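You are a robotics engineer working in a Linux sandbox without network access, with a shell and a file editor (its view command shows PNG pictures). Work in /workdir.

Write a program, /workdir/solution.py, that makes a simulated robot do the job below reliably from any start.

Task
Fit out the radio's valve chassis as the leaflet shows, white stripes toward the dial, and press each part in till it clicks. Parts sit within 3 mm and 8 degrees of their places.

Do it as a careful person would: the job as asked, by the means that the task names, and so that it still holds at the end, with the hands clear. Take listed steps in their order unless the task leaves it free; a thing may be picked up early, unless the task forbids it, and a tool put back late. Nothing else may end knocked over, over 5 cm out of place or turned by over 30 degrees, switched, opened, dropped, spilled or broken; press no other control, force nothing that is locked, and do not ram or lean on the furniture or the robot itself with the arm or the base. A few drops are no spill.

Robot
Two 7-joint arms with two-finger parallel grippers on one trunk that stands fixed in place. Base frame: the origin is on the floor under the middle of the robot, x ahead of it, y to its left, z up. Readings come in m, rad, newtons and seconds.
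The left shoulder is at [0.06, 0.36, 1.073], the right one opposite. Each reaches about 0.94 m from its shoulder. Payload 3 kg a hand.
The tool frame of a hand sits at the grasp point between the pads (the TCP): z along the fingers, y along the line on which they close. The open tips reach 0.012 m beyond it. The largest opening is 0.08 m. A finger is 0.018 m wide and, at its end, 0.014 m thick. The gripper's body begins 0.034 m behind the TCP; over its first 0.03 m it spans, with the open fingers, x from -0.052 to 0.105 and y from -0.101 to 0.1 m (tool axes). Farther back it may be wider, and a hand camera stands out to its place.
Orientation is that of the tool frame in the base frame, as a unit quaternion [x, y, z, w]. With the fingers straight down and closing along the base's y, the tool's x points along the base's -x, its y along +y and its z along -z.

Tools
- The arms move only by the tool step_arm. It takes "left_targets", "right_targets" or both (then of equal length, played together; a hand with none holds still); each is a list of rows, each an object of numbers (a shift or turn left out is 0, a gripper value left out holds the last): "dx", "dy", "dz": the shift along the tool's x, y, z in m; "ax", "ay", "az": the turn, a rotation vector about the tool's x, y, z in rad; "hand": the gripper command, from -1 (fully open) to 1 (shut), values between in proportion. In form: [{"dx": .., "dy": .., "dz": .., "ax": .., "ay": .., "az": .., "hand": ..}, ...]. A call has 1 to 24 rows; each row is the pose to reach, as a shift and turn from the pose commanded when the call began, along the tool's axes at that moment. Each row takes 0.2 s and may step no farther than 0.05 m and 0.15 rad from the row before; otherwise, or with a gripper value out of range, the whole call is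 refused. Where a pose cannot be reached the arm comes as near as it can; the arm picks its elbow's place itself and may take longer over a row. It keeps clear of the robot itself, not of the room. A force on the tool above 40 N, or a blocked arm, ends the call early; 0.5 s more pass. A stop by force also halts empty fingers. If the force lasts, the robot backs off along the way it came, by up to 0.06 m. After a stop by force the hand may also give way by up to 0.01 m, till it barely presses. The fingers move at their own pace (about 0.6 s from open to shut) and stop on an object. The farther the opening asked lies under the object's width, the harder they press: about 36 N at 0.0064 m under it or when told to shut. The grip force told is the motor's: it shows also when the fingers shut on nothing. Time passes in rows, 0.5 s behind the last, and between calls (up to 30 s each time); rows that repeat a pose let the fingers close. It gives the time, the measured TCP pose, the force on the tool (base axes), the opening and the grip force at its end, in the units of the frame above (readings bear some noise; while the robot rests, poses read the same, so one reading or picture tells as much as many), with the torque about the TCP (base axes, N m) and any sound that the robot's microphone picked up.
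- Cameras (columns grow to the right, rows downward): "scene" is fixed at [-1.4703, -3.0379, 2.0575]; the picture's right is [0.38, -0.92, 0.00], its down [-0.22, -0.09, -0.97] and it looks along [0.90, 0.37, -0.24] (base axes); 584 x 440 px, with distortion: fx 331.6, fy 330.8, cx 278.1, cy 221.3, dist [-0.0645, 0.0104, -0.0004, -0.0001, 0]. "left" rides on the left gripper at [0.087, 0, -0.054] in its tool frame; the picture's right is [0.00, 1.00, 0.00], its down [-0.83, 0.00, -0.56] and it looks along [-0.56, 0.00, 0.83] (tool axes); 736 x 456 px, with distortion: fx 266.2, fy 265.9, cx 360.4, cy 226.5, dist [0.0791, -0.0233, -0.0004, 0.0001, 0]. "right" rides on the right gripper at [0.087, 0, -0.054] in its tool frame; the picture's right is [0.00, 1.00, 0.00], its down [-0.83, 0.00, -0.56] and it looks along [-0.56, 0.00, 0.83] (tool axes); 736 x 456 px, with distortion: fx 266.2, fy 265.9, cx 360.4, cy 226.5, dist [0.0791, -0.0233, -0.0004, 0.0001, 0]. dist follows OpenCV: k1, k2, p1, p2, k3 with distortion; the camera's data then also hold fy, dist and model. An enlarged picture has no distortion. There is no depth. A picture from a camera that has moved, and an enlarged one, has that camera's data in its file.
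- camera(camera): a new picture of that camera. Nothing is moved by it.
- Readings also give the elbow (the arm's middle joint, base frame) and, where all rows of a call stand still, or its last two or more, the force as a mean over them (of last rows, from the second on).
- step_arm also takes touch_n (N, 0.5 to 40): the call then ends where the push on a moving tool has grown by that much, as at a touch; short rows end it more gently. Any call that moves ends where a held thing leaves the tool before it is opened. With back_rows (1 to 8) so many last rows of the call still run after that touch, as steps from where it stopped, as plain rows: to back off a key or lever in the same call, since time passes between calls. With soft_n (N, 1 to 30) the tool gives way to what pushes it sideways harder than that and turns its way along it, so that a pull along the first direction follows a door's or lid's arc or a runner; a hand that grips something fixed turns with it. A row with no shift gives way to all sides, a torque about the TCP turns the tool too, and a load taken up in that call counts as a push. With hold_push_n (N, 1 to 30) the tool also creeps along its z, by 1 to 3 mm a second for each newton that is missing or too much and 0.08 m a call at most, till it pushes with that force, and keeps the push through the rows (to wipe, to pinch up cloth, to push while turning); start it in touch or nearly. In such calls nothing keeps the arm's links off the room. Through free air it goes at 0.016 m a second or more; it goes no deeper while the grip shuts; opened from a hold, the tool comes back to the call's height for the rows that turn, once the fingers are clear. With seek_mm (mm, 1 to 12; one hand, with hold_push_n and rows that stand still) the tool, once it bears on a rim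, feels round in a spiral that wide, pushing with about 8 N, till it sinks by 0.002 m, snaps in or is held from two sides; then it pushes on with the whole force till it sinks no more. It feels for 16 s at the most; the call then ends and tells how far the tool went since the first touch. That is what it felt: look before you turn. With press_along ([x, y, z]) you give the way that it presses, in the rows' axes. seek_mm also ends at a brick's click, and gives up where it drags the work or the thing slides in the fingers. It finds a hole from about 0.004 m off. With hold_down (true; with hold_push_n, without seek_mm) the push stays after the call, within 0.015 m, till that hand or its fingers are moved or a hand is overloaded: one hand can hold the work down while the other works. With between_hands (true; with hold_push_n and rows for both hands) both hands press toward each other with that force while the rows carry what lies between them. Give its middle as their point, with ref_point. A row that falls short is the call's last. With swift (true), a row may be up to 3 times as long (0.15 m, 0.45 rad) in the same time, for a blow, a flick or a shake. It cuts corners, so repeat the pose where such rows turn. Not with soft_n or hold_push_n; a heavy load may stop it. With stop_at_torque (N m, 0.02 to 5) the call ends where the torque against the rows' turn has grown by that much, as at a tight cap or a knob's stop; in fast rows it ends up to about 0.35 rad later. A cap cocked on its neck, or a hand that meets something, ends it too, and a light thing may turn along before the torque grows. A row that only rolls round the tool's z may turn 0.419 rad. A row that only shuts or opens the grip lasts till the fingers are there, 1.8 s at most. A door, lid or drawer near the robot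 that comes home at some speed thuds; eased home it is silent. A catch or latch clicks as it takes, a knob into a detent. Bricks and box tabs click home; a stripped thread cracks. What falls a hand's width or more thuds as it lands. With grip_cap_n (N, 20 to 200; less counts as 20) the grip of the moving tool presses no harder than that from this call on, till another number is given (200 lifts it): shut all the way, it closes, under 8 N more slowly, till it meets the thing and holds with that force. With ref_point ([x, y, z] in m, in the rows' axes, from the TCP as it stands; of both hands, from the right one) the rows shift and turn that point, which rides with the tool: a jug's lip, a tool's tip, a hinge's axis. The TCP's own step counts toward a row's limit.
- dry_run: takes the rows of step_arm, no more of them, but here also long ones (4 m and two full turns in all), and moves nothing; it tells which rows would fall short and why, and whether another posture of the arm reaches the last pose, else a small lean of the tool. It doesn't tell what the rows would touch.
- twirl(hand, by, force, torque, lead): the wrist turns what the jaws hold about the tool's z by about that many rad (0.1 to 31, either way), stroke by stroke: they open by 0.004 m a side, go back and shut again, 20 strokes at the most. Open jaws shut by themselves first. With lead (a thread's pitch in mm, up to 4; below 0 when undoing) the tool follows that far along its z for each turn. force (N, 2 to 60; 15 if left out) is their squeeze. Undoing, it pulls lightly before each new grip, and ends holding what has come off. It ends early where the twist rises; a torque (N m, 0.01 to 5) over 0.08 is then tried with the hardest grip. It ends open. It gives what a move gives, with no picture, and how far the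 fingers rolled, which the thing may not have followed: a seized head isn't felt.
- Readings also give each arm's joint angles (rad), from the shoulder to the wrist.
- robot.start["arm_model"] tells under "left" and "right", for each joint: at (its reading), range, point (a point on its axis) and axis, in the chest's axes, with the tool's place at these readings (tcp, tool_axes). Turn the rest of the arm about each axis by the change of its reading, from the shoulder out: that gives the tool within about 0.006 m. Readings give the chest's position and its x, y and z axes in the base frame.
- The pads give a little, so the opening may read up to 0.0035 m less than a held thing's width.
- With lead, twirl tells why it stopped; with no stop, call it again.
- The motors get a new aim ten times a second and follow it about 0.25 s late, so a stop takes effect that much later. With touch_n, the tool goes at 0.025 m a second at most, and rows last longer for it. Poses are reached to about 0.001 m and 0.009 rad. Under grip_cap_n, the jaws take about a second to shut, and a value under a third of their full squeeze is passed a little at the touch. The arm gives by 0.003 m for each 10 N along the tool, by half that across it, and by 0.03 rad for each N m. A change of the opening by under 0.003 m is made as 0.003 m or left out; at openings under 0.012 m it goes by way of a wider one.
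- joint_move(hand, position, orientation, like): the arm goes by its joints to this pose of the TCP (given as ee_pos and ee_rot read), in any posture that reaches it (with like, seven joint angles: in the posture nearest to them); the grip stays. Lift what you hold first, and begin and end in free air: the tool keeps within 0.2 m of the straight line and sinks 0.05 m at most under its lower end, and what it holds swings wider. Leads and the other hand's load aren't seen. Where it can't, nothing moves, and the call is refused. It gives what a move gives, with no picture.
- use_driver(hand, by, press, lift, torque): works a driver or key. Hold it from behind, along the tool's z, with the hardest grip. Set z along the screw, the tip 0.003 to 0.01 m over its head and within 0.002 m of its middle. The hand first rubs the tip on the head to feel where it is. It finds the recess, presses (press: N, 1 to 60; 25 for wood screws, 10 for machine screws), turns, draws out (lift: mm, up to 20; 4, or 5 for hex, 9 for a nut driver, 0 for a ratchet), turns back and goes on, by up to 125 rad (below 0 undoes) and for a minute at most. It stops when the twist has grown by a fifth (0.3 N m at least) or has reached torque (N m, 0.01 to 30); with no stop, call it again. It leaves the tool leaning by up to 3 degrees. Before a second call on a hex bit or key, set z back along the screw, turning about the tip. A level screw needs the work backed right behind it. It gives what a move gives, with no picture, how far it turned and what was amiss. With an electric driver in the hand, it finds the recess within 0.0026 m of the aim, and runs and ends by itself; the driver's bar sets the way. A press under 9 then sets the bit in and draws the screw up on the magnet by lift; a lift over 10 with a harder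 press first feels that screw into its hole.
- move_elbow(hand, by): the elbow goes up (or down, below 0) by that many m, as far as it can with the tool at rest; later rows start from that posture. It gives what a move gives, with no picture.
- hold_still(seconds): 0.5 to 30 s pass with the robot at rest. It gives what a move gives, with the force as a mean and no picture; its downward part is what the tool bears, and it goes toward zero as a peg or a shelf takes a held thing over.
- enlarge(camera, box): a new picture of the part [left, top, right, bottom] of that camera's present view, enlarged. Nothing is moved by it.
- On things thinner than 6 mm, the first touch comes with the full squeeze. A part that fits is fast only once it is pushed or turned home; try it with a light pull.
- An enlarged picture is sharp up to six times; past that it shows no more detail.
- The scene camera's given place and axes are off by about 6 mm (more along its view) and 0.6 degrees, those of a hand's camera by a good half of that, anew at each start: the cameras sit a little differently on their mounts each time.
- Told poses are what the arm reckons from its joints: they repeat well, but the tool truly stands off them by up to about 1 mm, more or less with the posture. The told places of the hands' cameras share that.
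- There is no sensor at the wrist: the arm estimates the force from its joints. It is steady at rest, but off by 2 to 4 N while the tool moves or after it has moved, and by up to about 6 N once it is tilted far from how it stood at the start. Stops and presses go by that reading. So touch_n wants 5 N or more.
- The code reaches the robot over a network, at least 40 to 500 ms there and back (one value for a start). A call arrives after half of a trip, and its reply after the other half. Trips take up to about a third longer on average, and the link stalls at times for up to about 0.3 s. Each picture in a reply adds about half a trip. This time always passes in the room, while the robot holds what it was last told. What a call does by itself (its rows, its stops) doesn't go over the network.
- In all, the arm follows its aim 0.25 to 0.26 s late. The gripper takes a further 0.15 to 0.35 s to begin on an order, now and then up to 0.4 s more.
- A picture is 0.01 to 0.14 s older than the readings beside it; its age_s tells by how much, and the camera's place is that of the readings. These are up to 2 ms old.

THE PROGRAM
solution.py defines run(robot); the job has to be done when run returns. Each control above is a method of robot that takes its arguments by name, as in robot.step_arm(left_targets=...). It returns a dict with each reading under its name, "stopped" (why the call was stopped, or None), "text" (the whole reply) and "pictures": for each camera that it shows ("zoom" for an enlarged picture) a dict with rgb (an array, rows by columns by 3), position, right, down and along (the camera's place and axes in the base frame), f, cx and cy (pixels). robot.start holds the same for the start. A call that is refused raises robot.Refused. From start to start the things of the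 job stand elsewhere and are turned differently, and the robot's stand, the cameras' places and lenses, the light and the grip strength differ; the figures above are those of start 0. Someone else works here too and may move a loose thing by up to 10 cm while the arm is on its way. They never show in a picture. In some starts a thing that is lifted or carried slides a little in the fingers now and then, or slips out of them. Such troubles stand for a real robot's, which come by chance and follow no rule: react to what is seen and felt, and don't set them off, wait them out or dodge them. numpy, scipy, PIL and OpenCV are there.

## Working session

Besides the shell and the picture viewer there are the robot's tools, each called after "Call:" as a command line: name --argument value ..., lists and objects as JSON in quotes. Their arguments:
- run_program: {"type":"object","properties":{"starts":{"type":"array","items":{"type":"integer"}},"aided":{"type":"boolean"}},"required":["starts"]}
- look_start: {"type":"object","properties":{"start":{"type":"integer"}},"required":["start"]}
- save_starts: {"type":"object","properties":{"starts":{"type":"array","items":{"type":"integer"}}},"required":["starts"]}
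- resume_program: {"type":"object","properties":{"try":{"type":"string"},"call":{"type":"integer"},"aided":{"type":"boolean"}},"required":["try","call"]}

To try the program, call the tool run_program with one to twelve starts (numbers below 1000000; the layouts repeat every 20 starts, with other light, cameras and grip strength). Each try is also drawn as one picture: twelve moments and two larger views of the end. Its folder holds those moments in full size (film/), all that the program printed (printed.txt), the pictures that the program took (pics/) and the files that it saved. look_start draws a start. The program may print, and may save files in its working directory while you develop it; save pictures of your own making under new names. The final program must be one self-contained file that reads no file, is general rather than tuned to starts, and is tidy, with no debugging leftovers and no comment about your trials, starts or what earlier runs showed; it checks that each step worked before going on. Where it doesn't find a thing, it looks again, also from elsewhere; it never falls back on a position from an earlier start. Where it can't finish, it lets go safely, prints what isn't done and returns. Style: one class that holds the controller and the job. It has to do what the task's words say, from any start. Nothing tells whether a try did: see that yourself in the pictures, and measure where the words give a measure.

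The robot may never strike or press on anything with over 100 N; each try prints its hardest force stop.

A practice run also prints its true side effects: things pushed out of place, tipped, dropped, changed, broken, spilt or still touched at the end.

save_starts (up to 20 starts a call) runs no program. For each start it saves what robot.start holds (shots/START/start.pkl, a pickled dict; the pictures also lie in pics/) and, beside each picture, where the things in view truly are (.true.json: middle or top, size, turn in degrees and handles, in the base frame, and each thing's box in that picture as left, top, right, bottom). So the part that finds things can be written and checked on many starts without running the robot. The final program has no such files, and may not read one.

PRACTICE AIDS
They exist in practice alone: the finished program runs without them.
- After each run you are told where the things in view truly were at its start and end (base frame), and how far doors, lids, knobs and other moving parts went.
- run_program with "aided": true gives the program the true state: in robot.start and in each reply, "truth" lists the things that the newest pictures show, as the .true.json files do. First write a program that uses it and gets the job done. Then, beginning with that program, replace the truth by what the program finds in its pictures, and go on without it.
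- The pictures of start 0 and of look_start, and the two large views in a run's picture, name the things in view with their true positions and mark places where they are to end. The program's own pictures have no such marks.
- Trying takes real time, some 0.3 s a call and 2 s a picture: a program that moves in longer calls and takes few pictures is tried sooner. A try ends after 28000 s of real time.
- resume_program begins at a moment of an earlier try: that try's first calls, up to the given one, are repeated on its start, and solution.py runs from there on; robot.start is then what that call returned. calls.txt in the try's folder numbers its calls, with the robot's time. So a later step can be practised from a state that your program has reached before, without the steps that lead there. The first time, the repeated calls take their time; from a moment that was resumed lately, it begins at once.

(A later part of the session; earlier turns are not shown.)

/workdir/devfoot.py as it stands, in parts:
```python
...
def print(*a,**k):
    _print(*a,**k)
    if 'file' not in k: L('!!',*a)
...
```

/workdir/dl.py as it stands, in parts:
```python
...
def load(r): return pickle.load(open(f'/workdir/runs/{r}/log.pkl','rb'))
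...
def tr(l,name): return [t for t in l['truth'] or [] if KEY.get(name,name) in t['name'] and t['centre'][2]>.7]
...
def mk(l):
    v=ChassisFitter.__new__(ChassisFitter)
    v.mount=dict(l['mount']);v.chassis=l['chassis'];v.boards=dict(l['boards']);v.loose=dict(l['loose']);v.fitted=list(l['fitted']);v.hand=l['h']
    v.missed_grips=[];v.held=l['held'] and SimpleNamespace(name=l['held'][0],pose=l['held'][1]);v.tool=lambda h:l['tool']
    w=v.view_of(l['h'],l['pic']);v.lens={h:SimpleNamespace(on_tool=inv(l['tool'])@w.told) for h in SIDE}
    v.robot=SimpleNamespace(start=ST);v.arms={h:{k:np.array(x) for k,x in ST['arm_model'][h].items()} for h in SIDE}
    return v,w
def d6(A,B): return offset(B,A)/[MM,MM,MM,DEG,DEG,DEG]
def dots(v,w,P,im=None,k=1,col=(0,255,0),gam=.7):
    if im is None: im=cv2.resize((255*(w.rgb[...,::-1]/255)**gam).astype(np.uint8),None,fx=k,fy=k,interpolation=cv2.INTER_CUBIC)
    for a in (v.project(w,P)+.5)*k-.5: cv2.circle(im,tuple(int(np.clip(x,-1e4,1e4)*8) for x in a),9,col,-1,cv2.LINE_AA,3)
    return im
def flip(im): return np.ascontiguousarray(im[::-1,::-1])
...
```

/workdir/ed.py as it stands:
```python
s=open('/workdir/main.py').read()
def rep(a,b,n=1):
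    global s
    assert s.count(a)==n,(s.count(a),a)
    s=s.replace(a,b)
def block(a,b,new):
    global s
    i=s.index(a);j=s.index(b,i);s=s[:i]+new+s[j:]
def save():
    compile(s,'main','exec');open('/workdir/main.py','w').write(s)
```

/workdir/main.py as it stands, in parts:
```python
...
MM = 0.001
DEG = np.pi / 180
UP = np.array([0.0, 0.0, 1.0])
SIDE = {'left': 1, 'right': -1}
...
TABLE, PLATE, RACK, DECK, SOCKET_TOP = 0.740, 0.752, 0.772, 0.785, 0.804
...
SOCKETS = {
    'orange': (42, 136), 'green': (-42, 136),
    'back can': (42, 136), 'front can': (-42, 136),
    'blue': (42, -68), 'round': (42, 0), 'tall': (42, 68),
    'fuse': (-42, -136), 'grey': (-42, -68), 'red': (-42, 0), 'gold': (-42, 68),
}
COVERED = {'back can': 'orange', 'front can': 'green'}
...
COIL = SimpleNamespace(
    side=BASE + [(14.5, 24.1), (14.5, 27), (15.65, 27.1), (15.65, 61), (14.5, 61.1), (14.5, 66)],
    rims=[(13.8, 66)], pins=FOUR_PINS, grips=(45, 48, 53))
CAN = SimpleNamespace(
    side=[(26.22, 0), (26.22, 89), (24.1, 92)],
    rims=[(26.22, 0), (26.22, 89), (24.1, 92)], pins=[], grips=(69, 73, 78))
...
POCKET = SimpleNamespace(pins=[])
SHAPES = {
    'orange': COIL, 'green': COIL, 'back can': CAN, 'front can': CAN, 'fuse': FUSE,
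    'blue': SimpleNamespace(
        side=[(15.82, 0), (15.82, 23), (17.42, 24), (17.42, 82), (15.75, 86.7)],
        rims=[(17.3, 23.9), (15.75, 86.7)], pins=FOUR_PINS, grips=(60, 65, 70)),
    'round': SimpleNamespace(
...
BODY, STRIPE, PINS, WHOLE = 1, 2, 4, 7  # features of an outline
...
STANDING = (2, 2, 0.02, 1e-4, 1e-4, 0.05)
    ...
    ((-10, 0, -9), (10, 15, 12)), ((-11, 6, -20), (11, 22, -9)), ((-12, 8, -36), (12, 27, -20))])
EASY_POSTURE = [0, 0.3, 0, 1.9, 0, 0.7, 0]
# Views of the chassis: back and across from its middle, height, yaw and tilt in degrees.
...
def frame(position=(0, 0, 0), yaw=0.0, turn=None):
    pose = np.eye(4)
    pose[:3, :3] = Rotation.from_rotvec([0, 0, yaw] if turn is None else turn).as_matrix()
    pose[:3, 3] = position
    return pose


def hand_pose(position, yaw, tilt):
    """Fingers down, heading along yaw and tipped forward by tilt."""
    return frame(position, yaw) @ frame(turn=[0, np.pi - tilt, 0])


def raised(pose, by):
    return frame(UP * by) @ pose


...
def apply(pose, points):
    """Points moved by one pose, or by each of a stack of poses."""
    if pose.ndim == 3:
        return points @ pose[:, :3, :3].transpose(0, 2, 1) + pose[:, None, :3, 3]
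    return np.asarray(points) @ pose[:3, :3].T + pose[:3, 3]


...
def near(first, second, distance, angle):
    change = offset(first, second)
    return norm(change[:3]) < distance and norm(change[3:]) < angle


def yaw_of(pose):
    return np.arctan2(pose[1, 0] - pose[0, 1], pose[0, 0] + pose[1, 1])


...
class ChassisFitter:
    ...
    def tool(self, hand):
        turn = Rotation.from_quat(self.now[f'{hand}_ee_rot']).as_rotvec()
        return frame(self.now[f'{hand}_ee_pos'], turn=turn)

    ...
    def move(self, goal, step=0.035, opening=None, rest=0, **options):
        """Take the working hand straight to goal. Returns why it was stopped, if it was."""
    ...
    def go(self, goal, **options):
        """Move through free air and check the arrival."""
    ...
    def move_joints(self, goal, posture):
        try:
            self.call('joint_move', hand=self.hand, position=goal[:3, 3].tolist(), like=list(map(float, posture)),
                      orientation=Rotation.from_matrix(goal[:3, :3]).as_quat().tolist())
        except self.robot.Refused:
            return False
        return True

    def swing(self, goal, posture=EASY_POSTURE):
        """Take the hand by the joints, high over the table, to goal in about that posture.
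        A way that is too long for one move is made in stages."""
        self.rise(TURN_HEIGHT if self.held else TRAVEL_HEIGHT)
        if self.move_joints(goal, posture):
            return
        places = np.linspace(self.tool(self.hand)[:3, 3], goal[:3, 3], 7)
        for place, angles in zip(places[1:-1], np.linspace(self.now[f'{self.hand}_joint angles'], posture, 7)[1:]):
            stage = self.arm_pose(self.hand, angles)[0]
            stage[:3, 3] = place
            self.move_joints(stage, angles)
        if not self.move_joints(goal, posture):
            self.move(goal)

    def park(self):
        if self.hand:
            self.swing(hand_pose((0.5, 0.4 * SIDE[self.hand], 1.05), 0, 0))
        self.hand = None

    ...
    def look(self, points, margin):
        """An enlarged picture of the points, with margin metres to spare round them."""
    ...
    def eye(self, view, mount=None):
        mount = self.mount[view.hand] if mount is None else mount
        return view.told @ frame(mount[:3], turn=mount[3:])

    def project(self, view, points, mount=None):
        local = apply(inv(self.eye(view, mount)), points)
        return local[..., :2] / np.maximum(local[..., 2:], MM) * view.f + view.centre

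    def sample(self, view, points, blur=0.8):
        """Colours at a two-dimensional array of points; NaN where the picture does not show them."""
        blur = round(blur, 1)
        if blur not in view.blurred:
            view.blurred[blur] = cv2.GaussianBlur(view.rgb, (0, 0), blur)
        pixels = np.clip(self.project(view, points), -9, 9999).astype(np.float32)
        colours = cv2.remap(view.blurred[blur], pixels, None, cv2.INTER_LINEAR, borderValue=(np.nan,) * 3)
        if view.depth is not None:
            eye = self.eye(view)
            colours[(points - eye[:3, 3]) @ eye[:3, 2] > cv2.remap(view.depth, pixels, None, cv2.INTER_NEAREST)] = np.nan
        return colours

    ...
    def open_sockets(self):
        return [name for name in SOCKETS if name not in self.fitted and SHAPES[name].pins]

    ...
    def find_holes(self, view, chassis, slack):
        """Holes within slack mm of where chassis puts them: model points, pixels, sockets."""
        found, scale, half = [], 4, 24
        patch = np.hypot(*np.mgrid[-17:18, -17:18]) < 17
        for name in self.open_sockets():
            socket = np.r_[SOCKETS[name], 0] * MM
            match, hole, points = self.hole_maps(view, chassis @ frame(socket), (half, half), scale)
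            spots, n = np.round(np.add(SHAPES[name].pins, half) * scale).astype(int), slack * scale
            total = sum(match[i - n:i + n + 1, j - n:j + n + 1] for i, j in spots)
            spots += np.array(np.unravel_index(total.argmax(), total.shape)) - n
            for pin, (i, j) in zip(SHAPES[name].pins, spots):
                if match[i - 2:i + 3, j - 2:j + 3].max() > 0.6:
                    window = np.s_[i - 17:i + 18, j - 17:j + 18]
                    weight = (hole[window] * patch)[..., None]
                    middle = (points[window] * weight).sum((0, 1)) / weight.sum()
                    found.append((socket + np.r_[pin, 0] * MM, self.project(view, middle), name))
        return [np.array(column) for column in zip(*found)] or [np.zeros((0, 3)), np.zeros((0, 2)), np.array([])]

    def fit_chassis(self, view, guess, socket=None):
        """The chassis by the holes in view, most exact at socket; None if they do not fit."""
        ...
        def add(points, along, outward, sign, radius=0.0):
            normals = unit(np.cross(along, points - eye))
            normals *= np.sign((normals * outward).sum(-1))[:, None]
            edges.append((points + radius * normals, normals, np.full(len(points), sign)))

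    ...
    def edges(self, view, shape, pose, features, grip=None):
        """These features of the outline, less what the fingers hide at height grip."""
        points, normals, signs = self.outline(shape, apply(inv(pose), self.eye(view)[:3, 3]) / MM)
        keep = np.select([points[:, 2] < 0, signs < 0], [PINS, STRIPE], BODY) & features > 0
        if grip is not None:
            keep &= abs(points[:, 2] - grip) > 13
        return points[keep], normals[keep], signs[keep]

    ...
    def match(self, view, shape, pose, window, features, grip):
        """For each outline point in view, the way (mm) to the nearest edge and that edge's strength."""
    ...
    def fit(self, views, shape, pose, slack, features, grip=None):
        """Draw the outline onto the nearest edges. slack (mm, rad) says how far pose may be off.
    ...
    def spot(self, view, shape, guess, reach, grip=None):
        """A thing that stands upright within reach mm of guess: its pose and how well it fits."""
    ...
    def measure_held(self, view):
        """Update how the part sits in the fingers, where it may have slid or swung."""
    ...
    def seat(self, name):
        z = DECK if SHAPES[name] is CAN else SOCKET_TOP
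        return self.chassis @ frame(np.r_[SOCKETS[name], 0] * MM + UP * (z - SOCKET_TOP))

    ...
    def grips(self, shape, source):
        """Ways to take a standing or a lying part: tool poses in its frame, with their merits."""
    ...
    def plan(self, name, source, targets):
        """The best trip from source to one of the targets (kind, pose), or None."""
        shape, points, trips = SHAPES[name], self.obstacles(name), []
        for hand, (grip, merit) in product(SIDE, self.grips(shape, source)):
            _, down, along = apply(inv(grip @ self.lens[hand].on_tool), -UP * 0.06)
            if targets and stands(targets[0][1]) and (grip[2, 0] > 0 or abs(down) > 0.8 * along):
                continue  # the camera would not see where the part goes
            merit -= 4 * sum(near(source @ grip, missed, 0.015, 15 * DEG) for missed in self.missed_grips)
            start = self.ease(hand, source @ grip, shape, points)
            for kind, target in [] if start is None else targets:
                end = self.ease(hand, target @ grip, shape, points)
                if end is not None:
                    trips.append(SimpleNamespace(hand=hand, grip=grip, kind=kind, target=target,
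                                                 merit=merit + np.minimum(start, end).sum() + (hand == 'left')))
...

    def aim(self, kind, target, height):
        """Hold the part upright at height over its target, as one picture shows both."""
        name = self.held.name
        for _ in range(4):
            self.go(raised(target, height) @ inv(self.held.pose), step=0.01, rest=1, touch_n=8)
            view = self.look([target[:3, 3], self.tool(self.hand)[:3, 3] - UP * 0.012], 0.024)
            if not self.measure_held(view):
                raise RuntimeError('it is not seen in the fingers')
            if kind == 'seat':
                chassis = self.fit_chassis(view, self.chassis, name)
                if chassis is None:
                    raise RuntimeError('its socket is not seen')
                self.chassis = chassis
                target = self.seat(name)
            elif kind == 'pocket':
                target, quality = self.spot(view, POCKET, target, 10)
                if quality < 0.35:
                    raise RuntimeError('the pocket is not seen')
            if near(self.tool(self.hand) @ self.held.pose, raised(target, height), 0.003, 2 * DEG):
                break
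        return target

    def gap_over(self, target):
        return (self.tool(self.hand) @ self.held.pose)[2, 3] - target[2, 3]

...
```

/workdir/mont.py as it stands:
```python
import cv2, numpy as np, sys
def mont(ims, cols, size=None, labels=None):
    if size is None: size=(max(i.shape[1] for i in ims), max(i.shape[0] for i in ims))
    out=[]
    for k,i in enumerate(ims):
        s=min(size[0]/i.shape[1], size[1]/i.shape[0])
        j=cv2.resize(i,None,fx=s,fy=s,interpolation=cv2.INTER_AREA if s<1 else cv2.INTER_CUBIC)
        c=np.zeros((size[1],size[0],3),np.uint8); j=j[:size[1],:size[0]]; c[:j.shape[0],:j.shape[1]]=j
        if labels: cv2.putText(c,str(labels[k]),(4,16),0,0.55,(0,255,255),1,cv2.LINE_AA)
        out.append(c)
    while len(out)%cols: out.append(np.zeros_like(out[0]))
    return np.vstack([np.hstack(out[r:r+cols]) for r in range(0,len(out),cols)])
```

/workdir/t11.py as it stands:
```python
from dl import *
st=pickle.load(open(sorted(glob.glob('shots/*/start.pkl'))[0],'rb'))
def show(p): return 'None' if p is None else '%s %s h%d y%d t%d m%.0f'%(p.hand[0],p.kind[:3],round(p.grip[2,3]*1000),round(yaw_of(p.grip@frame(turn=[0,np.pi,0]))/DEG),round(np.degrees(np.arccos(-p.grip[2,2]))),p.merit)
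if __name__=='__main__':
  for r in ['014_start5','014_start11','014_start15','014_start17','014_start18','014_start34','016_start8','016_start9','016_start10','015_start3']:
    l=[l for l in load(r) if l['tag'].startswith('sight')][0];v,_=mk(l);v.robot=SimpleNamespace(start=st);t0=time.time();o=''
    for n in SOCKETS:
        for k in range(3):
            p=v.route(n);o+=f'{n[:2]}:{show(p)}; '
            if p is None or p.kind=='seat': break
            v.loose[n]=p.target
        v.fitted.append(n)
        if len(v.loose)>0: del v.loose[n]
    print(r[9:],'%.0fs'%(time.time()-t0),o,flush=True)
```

```bash
cd /workdir; for s in 20 22 24; do echo == $s; grep -n -m1 -B9 -A6 "socket is not seen" runs/024_start$s/dev.txt | cut -c1-150; done; echo == 23; grep -n -B6 -A14 "slipped" runs/024_start23/dev.txt | cut -c1-170; grep -n "stopped\|leant\|REFUSED" runs/024_start*/dev.txt | cut -c1-200 | head -20
```

```text
== 20
47-  push 6 gap 0.8 [-0.7, -1.2, 1.8]
48-   > heard: snap t 268.5
49-  push 22 gap -0.4 [-1.7, -1.6, 1.7]
50-  spot#37  [ 0.4 -0.3  0. ] q0.86 err[0.2 0.4 0.1] yaw-7 tilt0
51-front can right seat h73 y50 t45 m10 cpu 0 t 273.1
52-  spot#38  [-1.4 -0.5 -0. ] q0.63 err[-0.8 -0.1 -0. ] yaw-1 tilt0
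53-  spot#39  [ 0.5 -0.2 -0. ] q0.58 err[-0.4 -0.4 -0. ] yaw-1 tilt0
54-  held#40 [-0.4 -0.  -0.5 -0.1  0.  -0. ] q0.85 err[ 0.5  0.7 -0.4] yaw0 tilt0 w 0.0531
55-  chassis None
56:!! front can: its socket is not seen
57-  held#41 [-0.1  0.1  0.1 -0.  -0.  -0. ] q0.70 err[ 0.5  0.8 -0.3] yaw-0 tilt0 w 0.0531
58-  push 6 gap -0.4 [-0.5, -1.5, 0.7]
59-  chassis [ 0.3  0.1 -0.2  0.1]
60-board coils [732.0 -206.9 752.0 y-8.0] # 43
61-  SEARCH front can True [799.2 -257.7 751.7 y-7.6] axis [ 0. -0. 10.] err[ 0.2 -0.7 -0.3] yaw0 tilt0 # 49 cpu 69
62-front can right seat h73 y50 t45 m10 cpu 0 t 385.1
== 22
73-  push 6 gap 10.9 [1.9, -1.3, -0.3]
74-   > heard: snap t 436.2
75-  push 22 gap 0.2 [-0.1, -0.7, 0.2]
76-  spot#44  [ 0.6 -0.5  1.6] q0.81 err[ 0.3 -0.4  1. ] yaw1 tilt1
77-round left seat h60 y-40 t15 m12 cpu 0 t 441.6
78-  spot#45  [-2.2 -1.3 -0.1] q0.72 err[-0.1  0.6 -0. ] yaw-0 tilt0
79-  spot#46  [ 0.8 -0.7 -0.1] q0.83 err[ 0.6 -0.2  0. ] yaw-0 tilt0
80-  held#47 [-0.3  0.6  0.8  0.1  0.4 -0.2] q0.94 err[0.6 0.1 0.7] yaw0 tilt0 w 0.0437
81-  chassis None
82:!! round: its socket is not seen
83-  held#48 [-0.6  0.   0.2  0.   0.  -0.2] q0.91 err[-0.1  0.5  0.8] yaw-1 tilt1 w 0.0437
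84-  spot#48 pocket [-0.2 -0.1  0. ] q0.53 
85-  push 6 gap 0.9 [0.1, -0.2, -0.6]
86-  chassis [ 0.2 -0.3 -0.4  0.3]
87-board valves [753.2 457.5 752.0 y6.0] # 50
88-  SEARCH round True [752.4 456.9 772.4 y-6.0] axis [ 0.  0. 10.] err[0.4 1.9 0.4] yaw3 tilt0 # 60 cpu 30
== 24
76-  push 22 gap 2.1 [-3.6, -1.3, 3.9]
77-   > heard: snap t 413.6
78-  push 28 gap 0.8 [-4.2, -0.1, 2.3]
79-  spot#44  [ 0.3 -0.   1.6] q0.90 err[ 0.7 -0.6 -0.4] yaw1 tilt0
80-tall left seat h92 y40 t30 m14 cpu 0 t 420.0
81-  spot#45  [-0.6  1.5  0.5] q0.79 err[ 0.1  0.8 -0. ] yaw1 tilt0
82-  spot#46  [-0.2 -0.2  1.2] q0.82 err[-0.   0.6  0. ] yaw2 tilt0
83-  held#47 [ -1.8  -0.9 -14.8  -0.2  -0.3  -4.6] q0.82 err[ 0.6  0.7 -0.1] yaw2 tilt0 w 0.0303
84-  chassis None
85:!! tall: its socket is not seen
86-  held#48 [-0.   0.2  0.4  0.5 -0.3 -0.6] q0.83 err[-0.2 -0.4  0.1] yaw2 tilt0 w 0.0303
87-  spot#48 pocket [ 0.2 -0.9  0. ] q0.59 
88-  push 6 gap 0.2 [-1.7, -1.1, -0.2]
89-  chassis [-0.3 -0.   0.1 -0.1]
90-board valves [771.4 457.4 752.0 y6.0] # 50
91-  SEARCH tall True [765.1 523.6 771.7 y36.0] axis [ 0.  0. 10.] err[ 0.1  0.6 -0.3] yaw0 tilt0 # 60 cpu 30
== 23
3-cal left [-1.8 -0.9 -7.4  1.2  5.2  1.5] [797.9 109.5 804.0 y-4.9] n 8
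4-board valves [784.3 431.8 752.0 y-8.0] # 9
5-orange left seat h45 y0 t30 m18 cpu 1 t 49.4
6-  spot#10  [-2.3 -1.5  0.9] q0.91 err[-0.1 -0.  -0. ] yaw-0 tilt0
7-  spot#11  [-0.1 -0.3  0. ] q0.92 err[-0.3 -0.2  0. ] yaw-0 tilt0
8-   > stopped in row 4 (left hand): the held thing left the tool; the commanded pose is now the measured one t 74.9
9:!! orange: it slipped out of the fingers
10-  chassis [-0.1  0.3 -0.3 -0. ]
11-board coils [731.8 -217.5 752.0 y-4.0] # 13
12-  SEARCH orange True [660.3 -147.4 772.3 y-21.0] axis [ 0.  0. 10.] err[-0.7 -0.4  0.3] yaw-0 tilt0 # 23 cpu 38
13-orange left seat h45 y0 t30 m18 cpu 1 t 133.1
14-  spot#24  [-0.3  0.6 -0.2] q0.90 err[-0.7  0.2  0.3] yaw-0 tilt0
15-  spot#25  [0.  0.1 0.1] q0.89 err[-0.7  0.3  0.3] yaw-0 tilt0
16-  held#26 [-0.3 -0.3 -0.2 -0.1  0.5 -0.1] q0.93 err[ 0.2 -0.3 -0.6] yaw0 tilt0 w 0.0288
17-  chassis [ 0.1  0.9 -0.2 -0. ]
18-  push 6 gap 1.8 [-1.3, -0.8, 0.4]
19-   > heard: snap t 188.5
20-  push 22 gap 0.5 [-1.8, -0.4, 0.2]
21-  spot#27  [1.  0.1 0.2] q0.83 err[ 1.4 -0.3 -0.2] yaw0 tilt0
22-green left seat h45 y-40 t50 m13 cpu 0 t 195.2
23-   REFUSED joint_move it found no way there; nothing moved [0.5963905921284173, -0.25826288827602273, 1.02] [ 1.4  0.8 -0.7  1.5 -0.3  0.2  0.9] [0.218, 0.611, -0.082,
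runs/024_start20/dev.txt:26:   > stopped in row 4 (right hand): the held thing left the tool; the commanded pose is now the measured one t 152.0
runs/024_start20/dev.txt:142:   > stopped in row 4 (right hand): the held thing left the tool; the commanded pose is now the measured one t 1178.0
runs/024_start23/dev.txt:8:   > stopped in row 4 (left hand): the held thing left the tool; the commanded pose is now the measured one t 74.9
runs/024_start23/dev.txt:23:   REFUSED joint_move it found no way there; nothing moved [0.5963905921284173, -0.25826288827602273, 1.02] [ 1.4  0.8 -0.7  1.5 -0.3  0.2  0.9] [0.218, 0.611, -0.082, 1.51
runs/024_start23/dev.txt:24:   REFUSED joint_move it found no way there; nothing moved [0.5963905921284173, -0.25826288827602273, 1.02] [ 1.4  0.8 -0.7  1.5 -0.3  0.2  0.9] [1.311, 0.67, -0.661, 1.663
runs/024_start23/dev.txt:25:   > stopped in row 3 (right hand): the force on the tool passed its limit at 40 N (the readings are from after the stop); the commanded pose is now the me t 206.1
runs/024_start26/dev.txt:15:   REFUSED joint_move it found no way there; nothing moved [0.6109145406220078, -0.2512589665063619, 1.02] [ 1.4  0.8 -0.7  1.5 -0.3  0.2  1. ] [0.319, 0.522, -0.195, 1.665
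runs/024_start26/dev.txt:16:   REFUSED joint_move it found no way there; nothing moved [0.6109145406220078, -0.2512589665063619, 1.02] [ 1.4  0.8 -0.7  1.5 -0.3  0.2  1. ] [1.276, 0.661, -0.641, 1.665
```

```bash
cd /workdir && sed -n 22,34p runs/024_start23/dev.txt | cut -c1-260; sed -n 14,22p runs/024_start26/dev.txt | cut -c1-260; python - <<'E'
from dl import *
ims=[]
for r,i,n in [('024_start20',40,'front can'),('024_start22',47,'round'),('024_start24',47,'tall')]:
    l=load(r)[i];v,w=mk(l)
    P=apply(v.chassis,np.array([np.r_[np.add(SOCKETS[k],p),0]*MM for k in v.open_sockets() for p in SHAPES[k].pins]))
    im=dots(v,w,P);m,px,o=v.find_holes(w,v.chassis,8);print(r,len(m),o,w.f)
    for a in px: cv2.circle(im,tuple(int(x) for x in a),6,(0,0,255),1)
    ims.append(flip(im))
ims.append(ims[0]*0)
cv2.imwrite('v/a.png',np.vstack([np.hstack(ims[:2]),np.hstack(ims[2:])]))
E
```

```text
green left seat h45 y-40 t50 m13 cpu 0 t 195.2
   REFUSED joint_move it found no way there; nothing moved [0.5963905921284173, -0.25826288827602273, 1.02] [ 1.4  0.8 -0.7  1.5 -0.3  0.2  0.9] [0.218, 0.611, -0.082, 1.51, 0.014, 0.497, 0.073]
   REFUSED joint_move it found no way there; nothing moved [0.5963905921284173, -0.25826288827602273, 1.02] [ 1.4  0.8 -0.7  1.5 -0.3  0.2  0.9] [1.311, 0.67, -0.661, 1.663, -0.262, 0.265, 0.859]
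   > stopped in row 3 (right hand): the force on the tool passed its limit at 40 N (the readings are from after the stop); the commanded pose is now the me t 206.1
  spot#28  [-1.3 -0.3  0.3] q0.79 err[0.2 0.  0. ] yaw-1 tilt0
  spot#29  [0.3 0.1 0.8] q0.86 err[ 0.5  0.2 -0. ] yaw0 tilt0
  held#30 [-0.   0.4  0.  -0.3 -0.2 -1.1] q0.93 err[-0.3 -0.  -0.5] yaw-1 tilt0 w 0.0288
  chassis [-0.1 -0.1 -0.1  0.1]
  push 6 gap 7.2 [-2.1, -1.5, -0.9]
   > heard: snap t 249.9
  push 22 gap 0.1 [-2.8, -1.2, -1.6]
  spot#31  [-0.1  0.2  0.3] q0.86 err[-0.5 -0.1 -0.3] yaw-2 tilt0
back can right pocket h69 y-50 t20 m16 cpu 1 t 256.9
green left seat h45 y-40 t50 m13 cpu 0 t 90.8
   REFUSED joint_move it found no way there; nothing moved [0.6109145406220078, -0.2512589665063619, 1.02] [ 1.4  0.8 -0.7  1.5 -0.3  0.2  1. ] [0.319, 0.522, -0.195, 1.665, 0.005, 0.44, 0.183]
   REFUSED joint_move it found no way there; nothing moved [0.6109145406220078, -0.2512589665063619, 1.02] [ 1.4  0.8 -0.7  1.5 -0.3  0.2  1. ] [1.276, 0.661, -0.641, 1.665, -0.316, 0.255, 0.908]
  spot#14  [-2.6  1.8 -1. ] q0.83 err[-1.2 -0.4 -0. ] yaw0 tilt0
  spot#15  [ 0.5 -0.   0.3] q0.86 err[-0.8 -0.3 -0. ] yaw0 tilt0
  held#16 [-0.   1.8  0.6  0.   0.  -0.6] q0.92 err[-0.4 -1.4  0.2] yaw-1 tilt0 w 0.0286
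  chassis [-0.1 -0.2  1.  -0.1]
  push 6 gap 1.9 [1.7, -2.2, 2.6]
   > heard: snap t 141.6
024_start20 0 [] 329.8
024_start22 5 ['round' 'round' 'round' 'round' 'grey'] 489.4
024_start24 2 ['tall' 'tall'] 376.8
```

View /workdir/v/a.png

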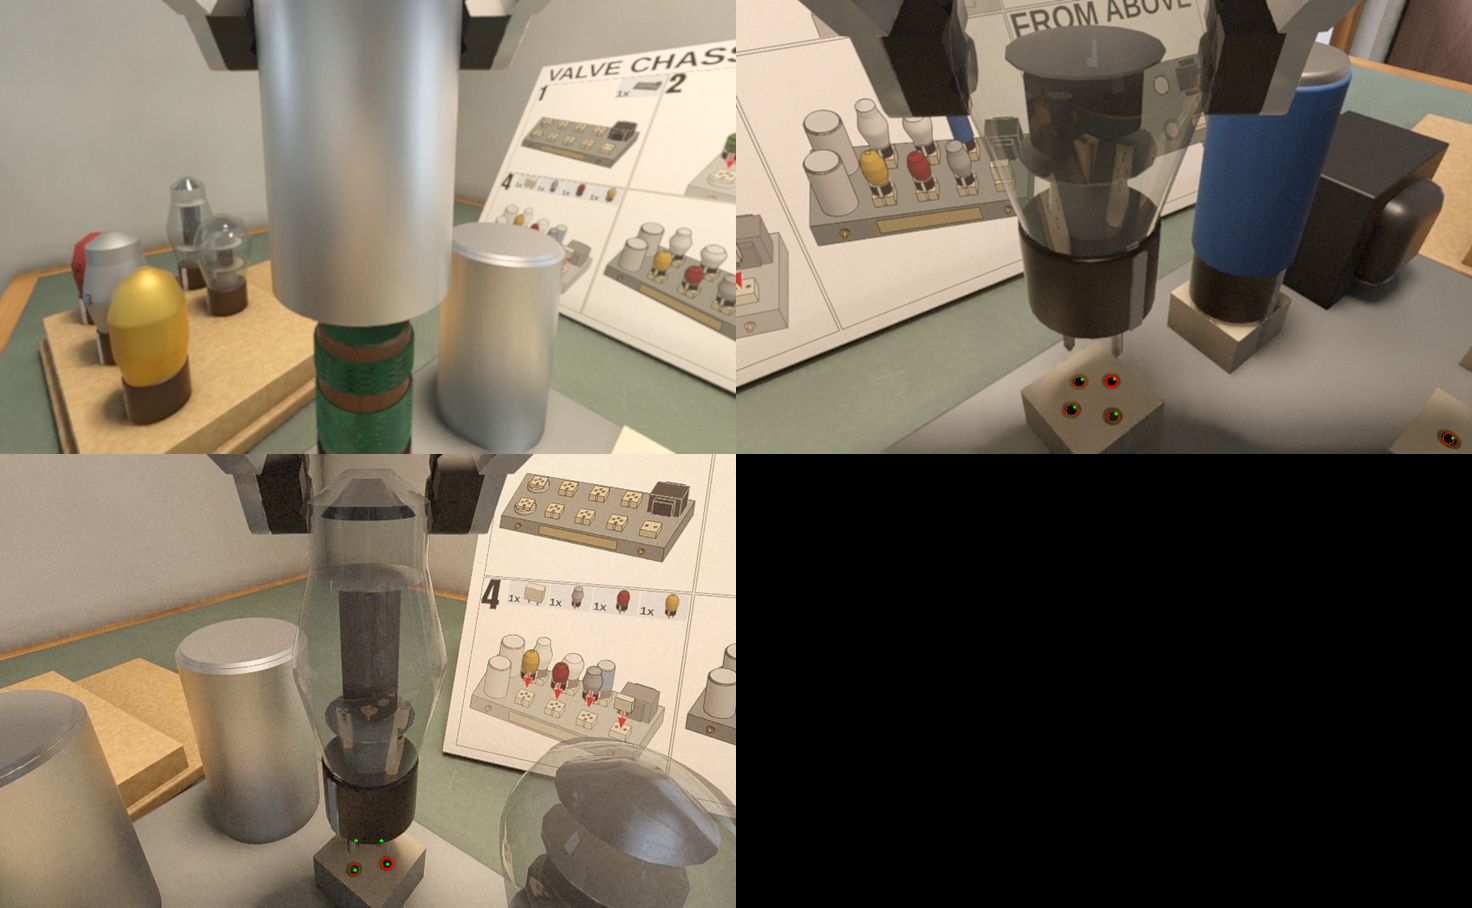

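```bash
cd /workdir
python - <<'E'
from dl import *
np.set_printoptions(precision=2)
l=load('024_start22')[47];v,w=mk(l);guess=v.chassis
model,pixels,owners=v.find_holes(w,guess,8)
print((v.project(w,apply(guess,model))-pixels)*500/w.f)
weight=np.array([1 if o=='round' else .3 for o in owners])[:,None]
pose=lambda x: frame((*guess[:2,3]+x[:2],SOCKET_TOP+x[2]),yaw_of(guess)+x[3])
misses=lambda x:(v.project(w,apply(pose(x),model))-pixels)*500/w.f
x=np.zeros(4)
for sc in (4,.4):
    r=least_squares(lambda x:np.r_[(misses(x)*weight).ravel(),x*[10,10,400,8]],x,loss='cauchy',f_scale=sc,x_scale=MM);x=r.x;print(x*1000,r.nfev,r.status,misses(x))
print(v.fit_chassis(w,guess,'round'))
L=load('024_start20')
for i,l in enumerate(L):
    if l['tag']=='aim front can' and l['h']=='right' and l['tool'][1,3]>0:
        v,w=mk(l);S=v.seat('green');T,q=v.spot(w,COIL,S,6);t=tr(l,'green')[0]['centre']
        print(i,'q%.2f'%q,d6(T,S)[:2],'coil err',(T[:2,3]-t[:2])*1000,'seat err',(S[:2,3]-t[:2])*1000)
E
```

```text
[[ -3.61   2.34]
 [ -3.83   2.51]
 [ -3.54   2.23]
 [ -3.6    2.32]
 [-18.8  -35.62]]
[ 0.98 -2.88 -1.21 83.97] 12 2 [[-1.42  1.82]
 [-1.51 -1.14]
 [ 1.86  1.19]
 [ 1.38 -1.  ]
 [-0.29 -7.74]]
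[  0.95  -2.95   0.23 102.25] 32 2 [[-0.3   3.37]
 [ 0.07 -0.26]
 [ 3.68  2.85]
 [ 3.42  0.15]
 [ 0.56 -0.6 ]]
None
40 q0.56 [ 0.22 -0.26] coil err [ 0.17 -0.04] seat err [-0.05  0.2 ]
52 q0.51 [0.11 0.56] coil err [ 0.16 -0.09] seat err [ 0.08 -0.66]
64 q0.08 [-0.39  0.  ] coil err [-0.22 -0.39] seat err [ 0.17 -0.37]
76 q0.58 [0.14 0.76] coil err [ 0.23 -0.07] seat err [ 0.14 -0.84]
88 q0.54 [0.08 0.53] coil err [0.13 0.01] seat err [ 0.08 -0.52]
100 q0.56 [-0.13  0.62] coil err [-0.02 -0.09] seat err [ 0.15 -0.71]
112 q0.55 [0.57 0.91] coil err [0.36 0.31] seat err [-0.15 -0.63]
124 q0.58 [0.18 0.8 ] coil err [0.31 0.15] seat err [ 0.18 -0.66]
146 q0.56 [0.22 0.28] coil err [ 0.2  -0.17] seat err [-0.01 -0.45]
```

```bash
cd /workdir && python - <<'E'
from dl import *
L=load('024_start20');ims=[]
for i in (52,64):
    v,w=mk(L[i]);S=v.seat('green');print(v.fit([w],COIL,S,STANDING,BODY|STRIPE)[1],v.fit([w],COIL,S,STANDING,BODY)[1],L[i]['tool'][:3,3])
    ims.append(flip(dots(v,w,apply(S,v.edges(w,COIL,S,3)[0]*MM))))
cv2.imwrite('v/a.png',np.hstack(ims))
E
grep -n "held#64" runs/024_start20/dev.txt
```

```text
0.5087754429049165 0.5257346243350803 [0.7 0.2 1. ]
0.08320122425038111 0.08597459839206048 [0.7 0.2 1. ]
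76:  held#64 [  0.3   1.1 -28.2   0.   -0.   -0. ] q0.80 err[-0.2  0.  -0.3] yaw6 tilt0 w 0.0515
```

View /workdir/v/a.png

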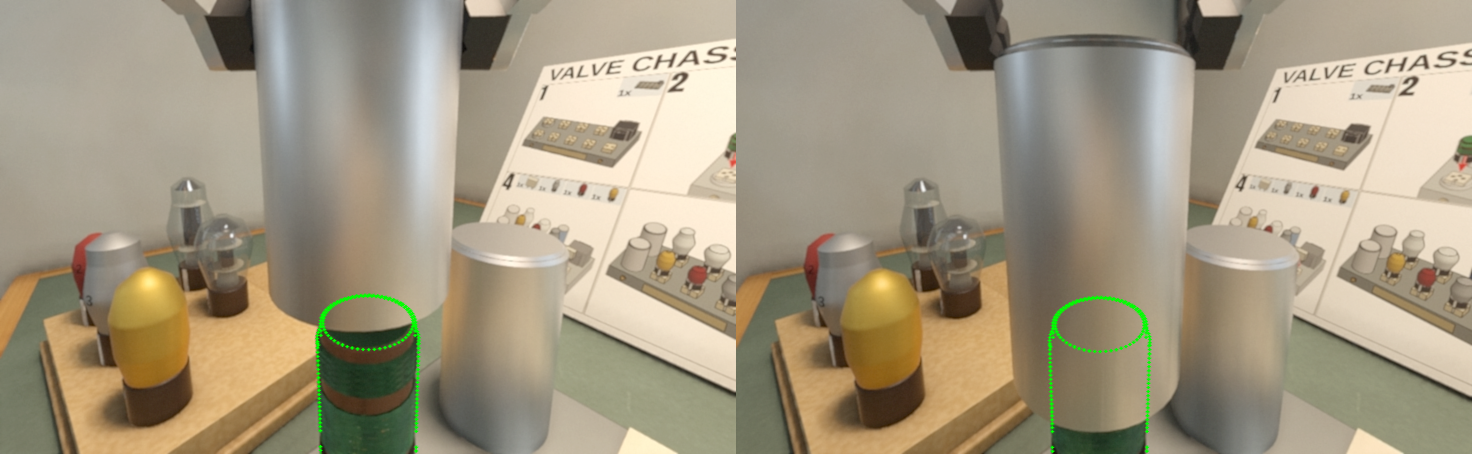

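```bash
cd /workdir && cat > e4.py <<'E'
from ed import *
block('''    def aim(self, kind, target, height):''','''    def gap_over(self, target):''','''    def find_target(self, view, kind, target):
        """Where the held part has to go, as a picture shows it; None if it does not."""
        name = self.held.name
        if kind == 'pocket':
            pocket, quality = self.spot(view, POCKET, target, 10)
            return pocket if quality > 0.35 else None
        if kind != 'seat':
            return target
        chassis = self.fit_chassis(view, self.chassis, name)
        if chassis is not None:
            self.chassis = chassis
            return self.seat(name)
        if name not in COVERED:
            return None
        if self.gap_over(target) < 0.08:  # the can is over its coil and hides it
            return target
        coil, quality = self.spot(view, COIL, self.seat(COVERED[name]), 6)
        return frame((*coil[:2, 3], DECK), yaw_of(target)) if quality > 0.35 else None

    def aim(self, kind, target, height):
        """Hold the part upright at height over its target, as one picture shows both."""
        for _ in range(4):
            self.go(raised(target, height) @ inv(self.held.pose), step=0.01, rest=1, touch_n=8)
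            view = self.look([target[:3, 3], self.tool(self.hand)[:3, 3] - UP * 0.012], 0.024)
            if not self.measure_held(view):
                raise RuntimeError('it is not seen in the fingers')
            found = self.find_target(view, kind, target)
            if found is None:
                height += 0.005
                continue
            target = found
            if near(self.tool(self.hand) @ self.held.pose, raised(target, height), 0.003, 2 * DEG):
                break
        if found is None:
            raise RuntimeError('its place is not seen')
        return target

''')
rep('''            total = sum(match[i - n:i + n + 1, j - n:j + n + 1] for i, j in spots)
''','''            total = sum(match[i - n:i + n + 1, j - n:j + n + 1] for i, j in spots)
            total -= 0.02 * np.hypot(*np.mgrid[-n:n + 1, -n:n + 1]) / scale
''')
rep('''        for hand, (grip, merit) in product(SIDE, self.grips(shape, source)):
            _, down, along = apply(inv(grip @ self.lens[hand].on_tool), -UP * 0.06)
''','''        below = 0.1 if shape is CAN and targets and targets[0][0] == 'seat' else 0.06
        for hand, (grip, merit) in product(SIDE, self.grips(shape, source)):
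            _, down, along = apply(inv(grip @ self.lens[hand].on_tool), -UP * below)
''')
rep('''        if not self.move_joints(goal, posture):
            self.move(goal)
''','''        if not self.move_joints(goal, posture):
            self.move(goal, touch_n=8)
''')
rep('''            self.swing(hand_pose((0.5, 0.4 * SIDE[self.hand], 1.05), 0, 0))
''','''            x, y, yaw = PARKING[self.hand]
            self.swing(hand_pose((x, y, 1.05), yaw * DEG, 0))
''')
rep('''EASY_POSTURE = ''','''PARKING = {'left': (0.42, 0.44, 0), 'right': (0.36, -0.62, -40)}  # x, y, yaw in degrees
EASY_POSTURE = ''')
rep('''            colours[(points - eye[:3, 3]) @ eye[:3, 2] > cv2.remap(view.depth, pixels, None, cv2.INTER_NEAREST)] = np.nan
''','''            nearest = cv2.remap(view.depth, pixels, None, cv2.INTER_NEAREST)
            colours[(points - eye[:3, 3]) @ eye[:3, 2] > nearest] = np.nan
''')
save()
E
python e4.py && cat > t21.py <<'E'
# replay fit_chassis on all logged aim pictures
from dl import *
import os
from multiprocessing import Pool
def f(r):
    out=[];n=0;E=[]
    for i,l in enumerate(load(r)):
        if not l['tag'].startswith('aim') or not l['held'] or l['held'][0] in l['fitted']: continue
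        v,w=mk(l);name=l['held'][0];P=l['tool']@l['held'][1]
        if norm(P[:2,3]-v.seat(name)[:2,3])>.02: continue
        m,px,o=v.find_holes(w,v.chassis,8);C=v.fit_chassis(w,v.chassis,name);n+=1
        if C is None: out.append((i,name,len(m)))
        else:
            S=frame(np.r_[SOCKETS[name],0]*MM);E.append(d6(C@S,v.chassis@S)[[0,1,2,5]])
    return r,n,out,np.abs(E).max(0)
if __name__=='__main__':
    for x in Pool(2).imap(f,[os.path.basename(p) for p in sorted(glob.glob('runs/01[78]_start*')+glob.glob('runs/024_start*'))]): print(*x)
E
python t21.py; python t11.py | cut -c1-330 | head -3
```

```text
017_start11 20 [] [0.8 0.5 0.5 0.2]
017_start16 20 [] [1.8 1.4 3.3 1.1]
017_start17 15 [] [1.2 0.5 0.9 0.4]
017_start25 14 [] [0.4 0.8 0.4 0.1]
017_start34 13 [] [1.2 0.7 0.6 0.2]
017_start6 13 [] [0.8 0.8 0.9 0.2]
018_start2 9 [] [1.2 0.8 0.8 0.1]
018_start3 9 [] [0.4 0.6 0.4 0.2]
018_start4 13 [] [0.8 0.6 0.4 0.2]
018_start7 13 [] [0.8 1.  0.5 0.4]
024_start20 23 [(40, 'front can', 0), (52, 'front can', 0), (64, 'front can', 0), (76, 'front can', 0), (88, 'front can', 0), (100, 'front can', 0), (112, 'front can', 0), (124, 'front can', 0), (146, 'front can', 0)] [2.3 1.2 2.9 2.3]
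024_start21 13 [] [0.8 0.4 0.6 0.1]
024_start22 15 [] [1.9 1.8 0.9 0.4]
024_start23 13 [] [0.6 0.9 0.5 0.3]
024_start24 15 [(47, 'tall', 2)] [0.9 0.6 0.4 0.3]
024_start26 14 [] [0.5 1.  1.  0.5]
5 5s or:l sea h45 y0 t30 m18; gr:l sea h45 y-40 t50 m12; ba:r poc h69 y-50 t20 m16; ba:l sea h69 y0 t10 m17; fr:r poc h69 y0 t20 m16; fr:l sea h73 y0 t30 m18; bl:l sea h60 y-30 t30 m17; ro:l sea h60 y-40 t10 m15; ta:l sea h92 y40 t30 m14; fu:l sea h23 y0 t30 m16; gr:l sea h75 y20 t30 m15; re:l sea h45 y-30 t25 m17; go:l sea h56 
11 7s or:l sea h45 y0 t30 m18; gr:r poc h45 y0 t30 m17; gr:l sea h45 y0 t30 m18; ba:r poc h69 y-50 t20 m16; ba:l sea h73 y-30 t30 m17; fr:r poc h69 y0 t20 m16; fr:l sea h73 y0 t30 m18; bl:l sea h60 y-30 t40 m17; ro:l sea h60 y-40 t10 m15; ta:l sea h92 y40 t30 m14; fu:r sea h23 y0 t15 m16; gr:l sea h75 y20 t30 m15; re:l sea h45 y
15 6s or:l sea h45 y0 t30 m18; gr:r poc h45 y0 t30 m17; gr:l sea h45 y0 t30 m18; ba:r poc h73 y-50 t25 m15; ba:l sea h73 y-30 t30 m17; fr:r poc h69 y0 t20 m16; fr:l sea h73 y0 t30 m18; bl:l sea h60 y-40 t45 m16; ro:l sea h60 y-40 t10 m16; ta:l sea h92 y40 t30 m14; fu:r sea h23 y0 t15 m16; gr:l sea h75 y20 t30 m15; re:l sea h45 y
```

```bash
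cd /workdir && grep -B2 -A3 "chassis \[" runs/024_start20/dev.txt | awk '/chassis \[/{gsub(/[\[\]]/," "); if ($5>0.6||$5<-0.6||$4>1.5||$4<-1.5) print NR": "$0" | "prev} {prev=$0}' | cut -c1-200; awk '/chassis \[/{gsub(/[\[\]]/," "); if ($5>0.45||$5<-0.45||$4>1.5||$4<-1.5) print FILENAME" "FNR": "$0" | "prev} {prev=$0}' runs/01[478]*/dev.txt runs/02*/dev.txt | cut -c1-210 | head -30
```

```text
110:   chassis   1.6 -0.1 -1.5  2.2  |   held#158 [-1.1  0.3  0.2 -0.2  0.5  0.1] q0.94 err[ 0.1 -0.1 -0.1] yaw0 tilt0 w 0.0354
112:   chassis  -1.4  0.4  1.9 -2.3  |   held#159 [ 0.1 -0.5 -0.3 -0.  -0.1  0.2] q0.91 err[ 0.2 -0.2 -0.3] yaw0 tilt0 w 0.0354
114:   chassis   2.1 -0.9 -2.9  2.   |   held#160 [-0.2 -0.3  0.1 -0.1  0.  -0. ] q0.93 err[-0.1 -0.3 -0.1] yaw0 tilt0 w 0.0354
116:   chassis  -2.3  1.2  2.9 -2.   |   held#161 [-0.2  0.4 -0.2  0.2  0.3 -0. ] q0.92 err[-0.2 -0.2 -0. ] yaw0 tilt0 w 0.0354
runs/014_start11/dev.txt 70:   chassis   1.9 -0.3 -0.9  1.3  |   held#43 [  0.1   0.9 -15.7  -0.3   0.2  -2.9] q0.96 err[ 0.1  1.1 -0.5] yaw-0 tilt0 w 0.034
runs/014_start11/dev.txt 76:   chassis  -0.7  1.   1.  -1.2  |   push 6 gap -1.3 [1.8, -1.1, -0.2]
runs/014_start15/dev.txt 110:   chassis   0.7 -1.1 -0.9  0.5  |   held#61 [ 0.9 -0.2 -0.5  0.4 -0.  -0.2] q0.91 err[ 1.4 -0.5  0.2] yaw1 tilt0 w 0.0337
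runs/014_start17/dev.txt 143:   chassis   0.  -0.1  0.2 -0.5  |   held#76 [ 0.4  0.3 -3.1 -0.1 -1.1 -1.5] q0.88 err[-0.6  2.3  0.6] yaw-0 tilt1 w 0.0336
runs/014_start19/dev.txt 94:   chassis   1.6 -2.8  0.8  0.7  |   held#53 [ 0.  -1.1  1.1 -0.5  0.1  0.4] q0.91 err[-1.  -1.2  0.1] yaw0 tilt0 w 0.034
runs/014_start19/dev.txt 104:   chassis   0.8  2.  -0.7 -0.6  |   held#57 [ 0.3  1.  -0.1 -0.9 -0.4 -0.1] q0.91 err[-0.1  0.8 -0.5] yaw-0 tilt1 w 0.0337
runs/017_start16/dev.txt 72:   chassis   2.3 -1.3 -3.7  1.   |   held#42 [-0.3  0.6 -0.   0.2  0.5 -0.3] q0.94 err[0.2 0.8 0.3] yaw-1 tilt0 w 0.0439
runs/017_start16/dev.txt 74:   chassis  -1.6  1.4  3.3 -1.   |   held#43 [ 0.3  0.   0.3 -0.  -0.   0.1] q0.95 err[ 0.1  0.7 -0.1] yaw-0 tilt0 w 0.0439
runs/017_start16/dev.txt 76:   chassis   1.7 -1.3 -3.1  1.1  |   held#44 [-0.2  0.3 -0.1  0.   0.   0. ] q0.95 err[0.7 0.6 0.5] yaw-0 tilt1 w 0.0439
runs/017_start16/dev.txt 78:   chassis  -1.8  1.3  3.  -1.1  |   held#45 [ 0.  -0.1  0.3 -0.   0.  -0.1] q0.95 err[0.3 0.  1.2] yaw-1 tilt1 w 0.0439
runs/024_start20/dev.txt 177:   chassis   1.6 -0.1 -1.5  2.2  |   held#158 [-1.1  0.3  0.2 -0.2  0.5  0.1] q0.94 err[ 0.1 -0.1 -0.1] yaw0 tilt0 w 0.0354
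runs/024_start20/dev.txt 179:   chassis  -1.4  0.4  1.9 -2.3  |   held#159 [ 0.1 -0.5 -0.3 -0.  -0.1  0.2] q0.91 err[ 0.2 -0.2 -0.3] yaw0 tilt0 w 0.0354
runs/024_start20/dev.txt 181:   chassis   2.1 -0.9 -2.9  2.   |   held#160 [-0.2 -0.3  0.1 -0.1  0.  -0. ] q0.93 err[-0.1 -0.3 -0.1] yaw0 tilt0 w 0.0354
runs/024_start20/dev.txt 183:   chassis  -2.3  1.2  2.9 -2.   |   held#161 [-0.2  0.4 -0.2  0.2  0.3 -0. ] q0.92 err[-0.2 -0.2 -0. ] yaw0 tilt0 w 0.0354
runs/024_start26/dev.txt 112:   chassis   0.4 -1.  -0.  -0.5  |   held#58 [ 0.4 -0.5  0.2 -0.4  0.2 -0.7] q0.92 err[-0.7 -1.4  0.3] yaw-1 tilt0 w 0.0324
```

```bash
cd /workdir && python - <<'E'
from dl import *
np.set_printoptions(precision=1)
ims=[]
for r,i,n in [('024_start20',158,'blue'),('024_start20',159,'blue'),('017_start16',42,'round'),('017_start16',43,'round')]:
    l=load(r)[i];v,w=mk(l);C=v.fit_chassis(w,v.chassis,n);t=[t for t in l['truth'] if 'chassis' in t['name']][0]
    m,px,o=v.find_holes(w,v.chassis,8);print(r,len(m),o,'yaw',yaw_of(C)/DEG,t['yaw']+90,'z',C[2,3]*1000,((v.project(w,apply(C,m))-px)*500/w.f).ravel())
    im=dots(v,w,apply(C,m))
    for a in px: cv2.circle(im,tuple(int(x) for x in a),6,(0,0,255),1)
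    ims.append(flip(im))
cv2.imwrite('v/a.png',np.vstack([np.hstack(ims[:2]),np.hstack(ims[2:])]))
E
```

```text
024_start20 5 ['tall' 'tall' 'tall' 'tall' 'grey'] yaw 5.56205436456782 3.0 z 801.866526619805 [-0.7  1.  -0.5 -0.9  1.1  0.7  0.9 -0.5 -0.2  0. ]
024_start20 4 ['tall' 'tall' 'tall' 'tall'] yaw 3.4777070111638126 3.0 z 803.9608292937551 [-0.2 -0.   0.  -0.2  0.1  0.2  0.1  0.1]
017_start16 5 ['round' 'round' 'round' 'round' 'grey'] yaw -3.5005453551066896 -3.0 z 803.6159643010742 [-0.1 -0.1 -0.   0.   0.1 -0.   0.   0.1 -0.2  0. ]
017_start16 5 ['round' 'round' 'round' 'round' 'grey'] yaw -3.518311995395961 -3.0 z 803.7023339291529 [-0.  -0.2  0.   0.1  0.   0.  -0.  -0.  -0.2  0.2]
```

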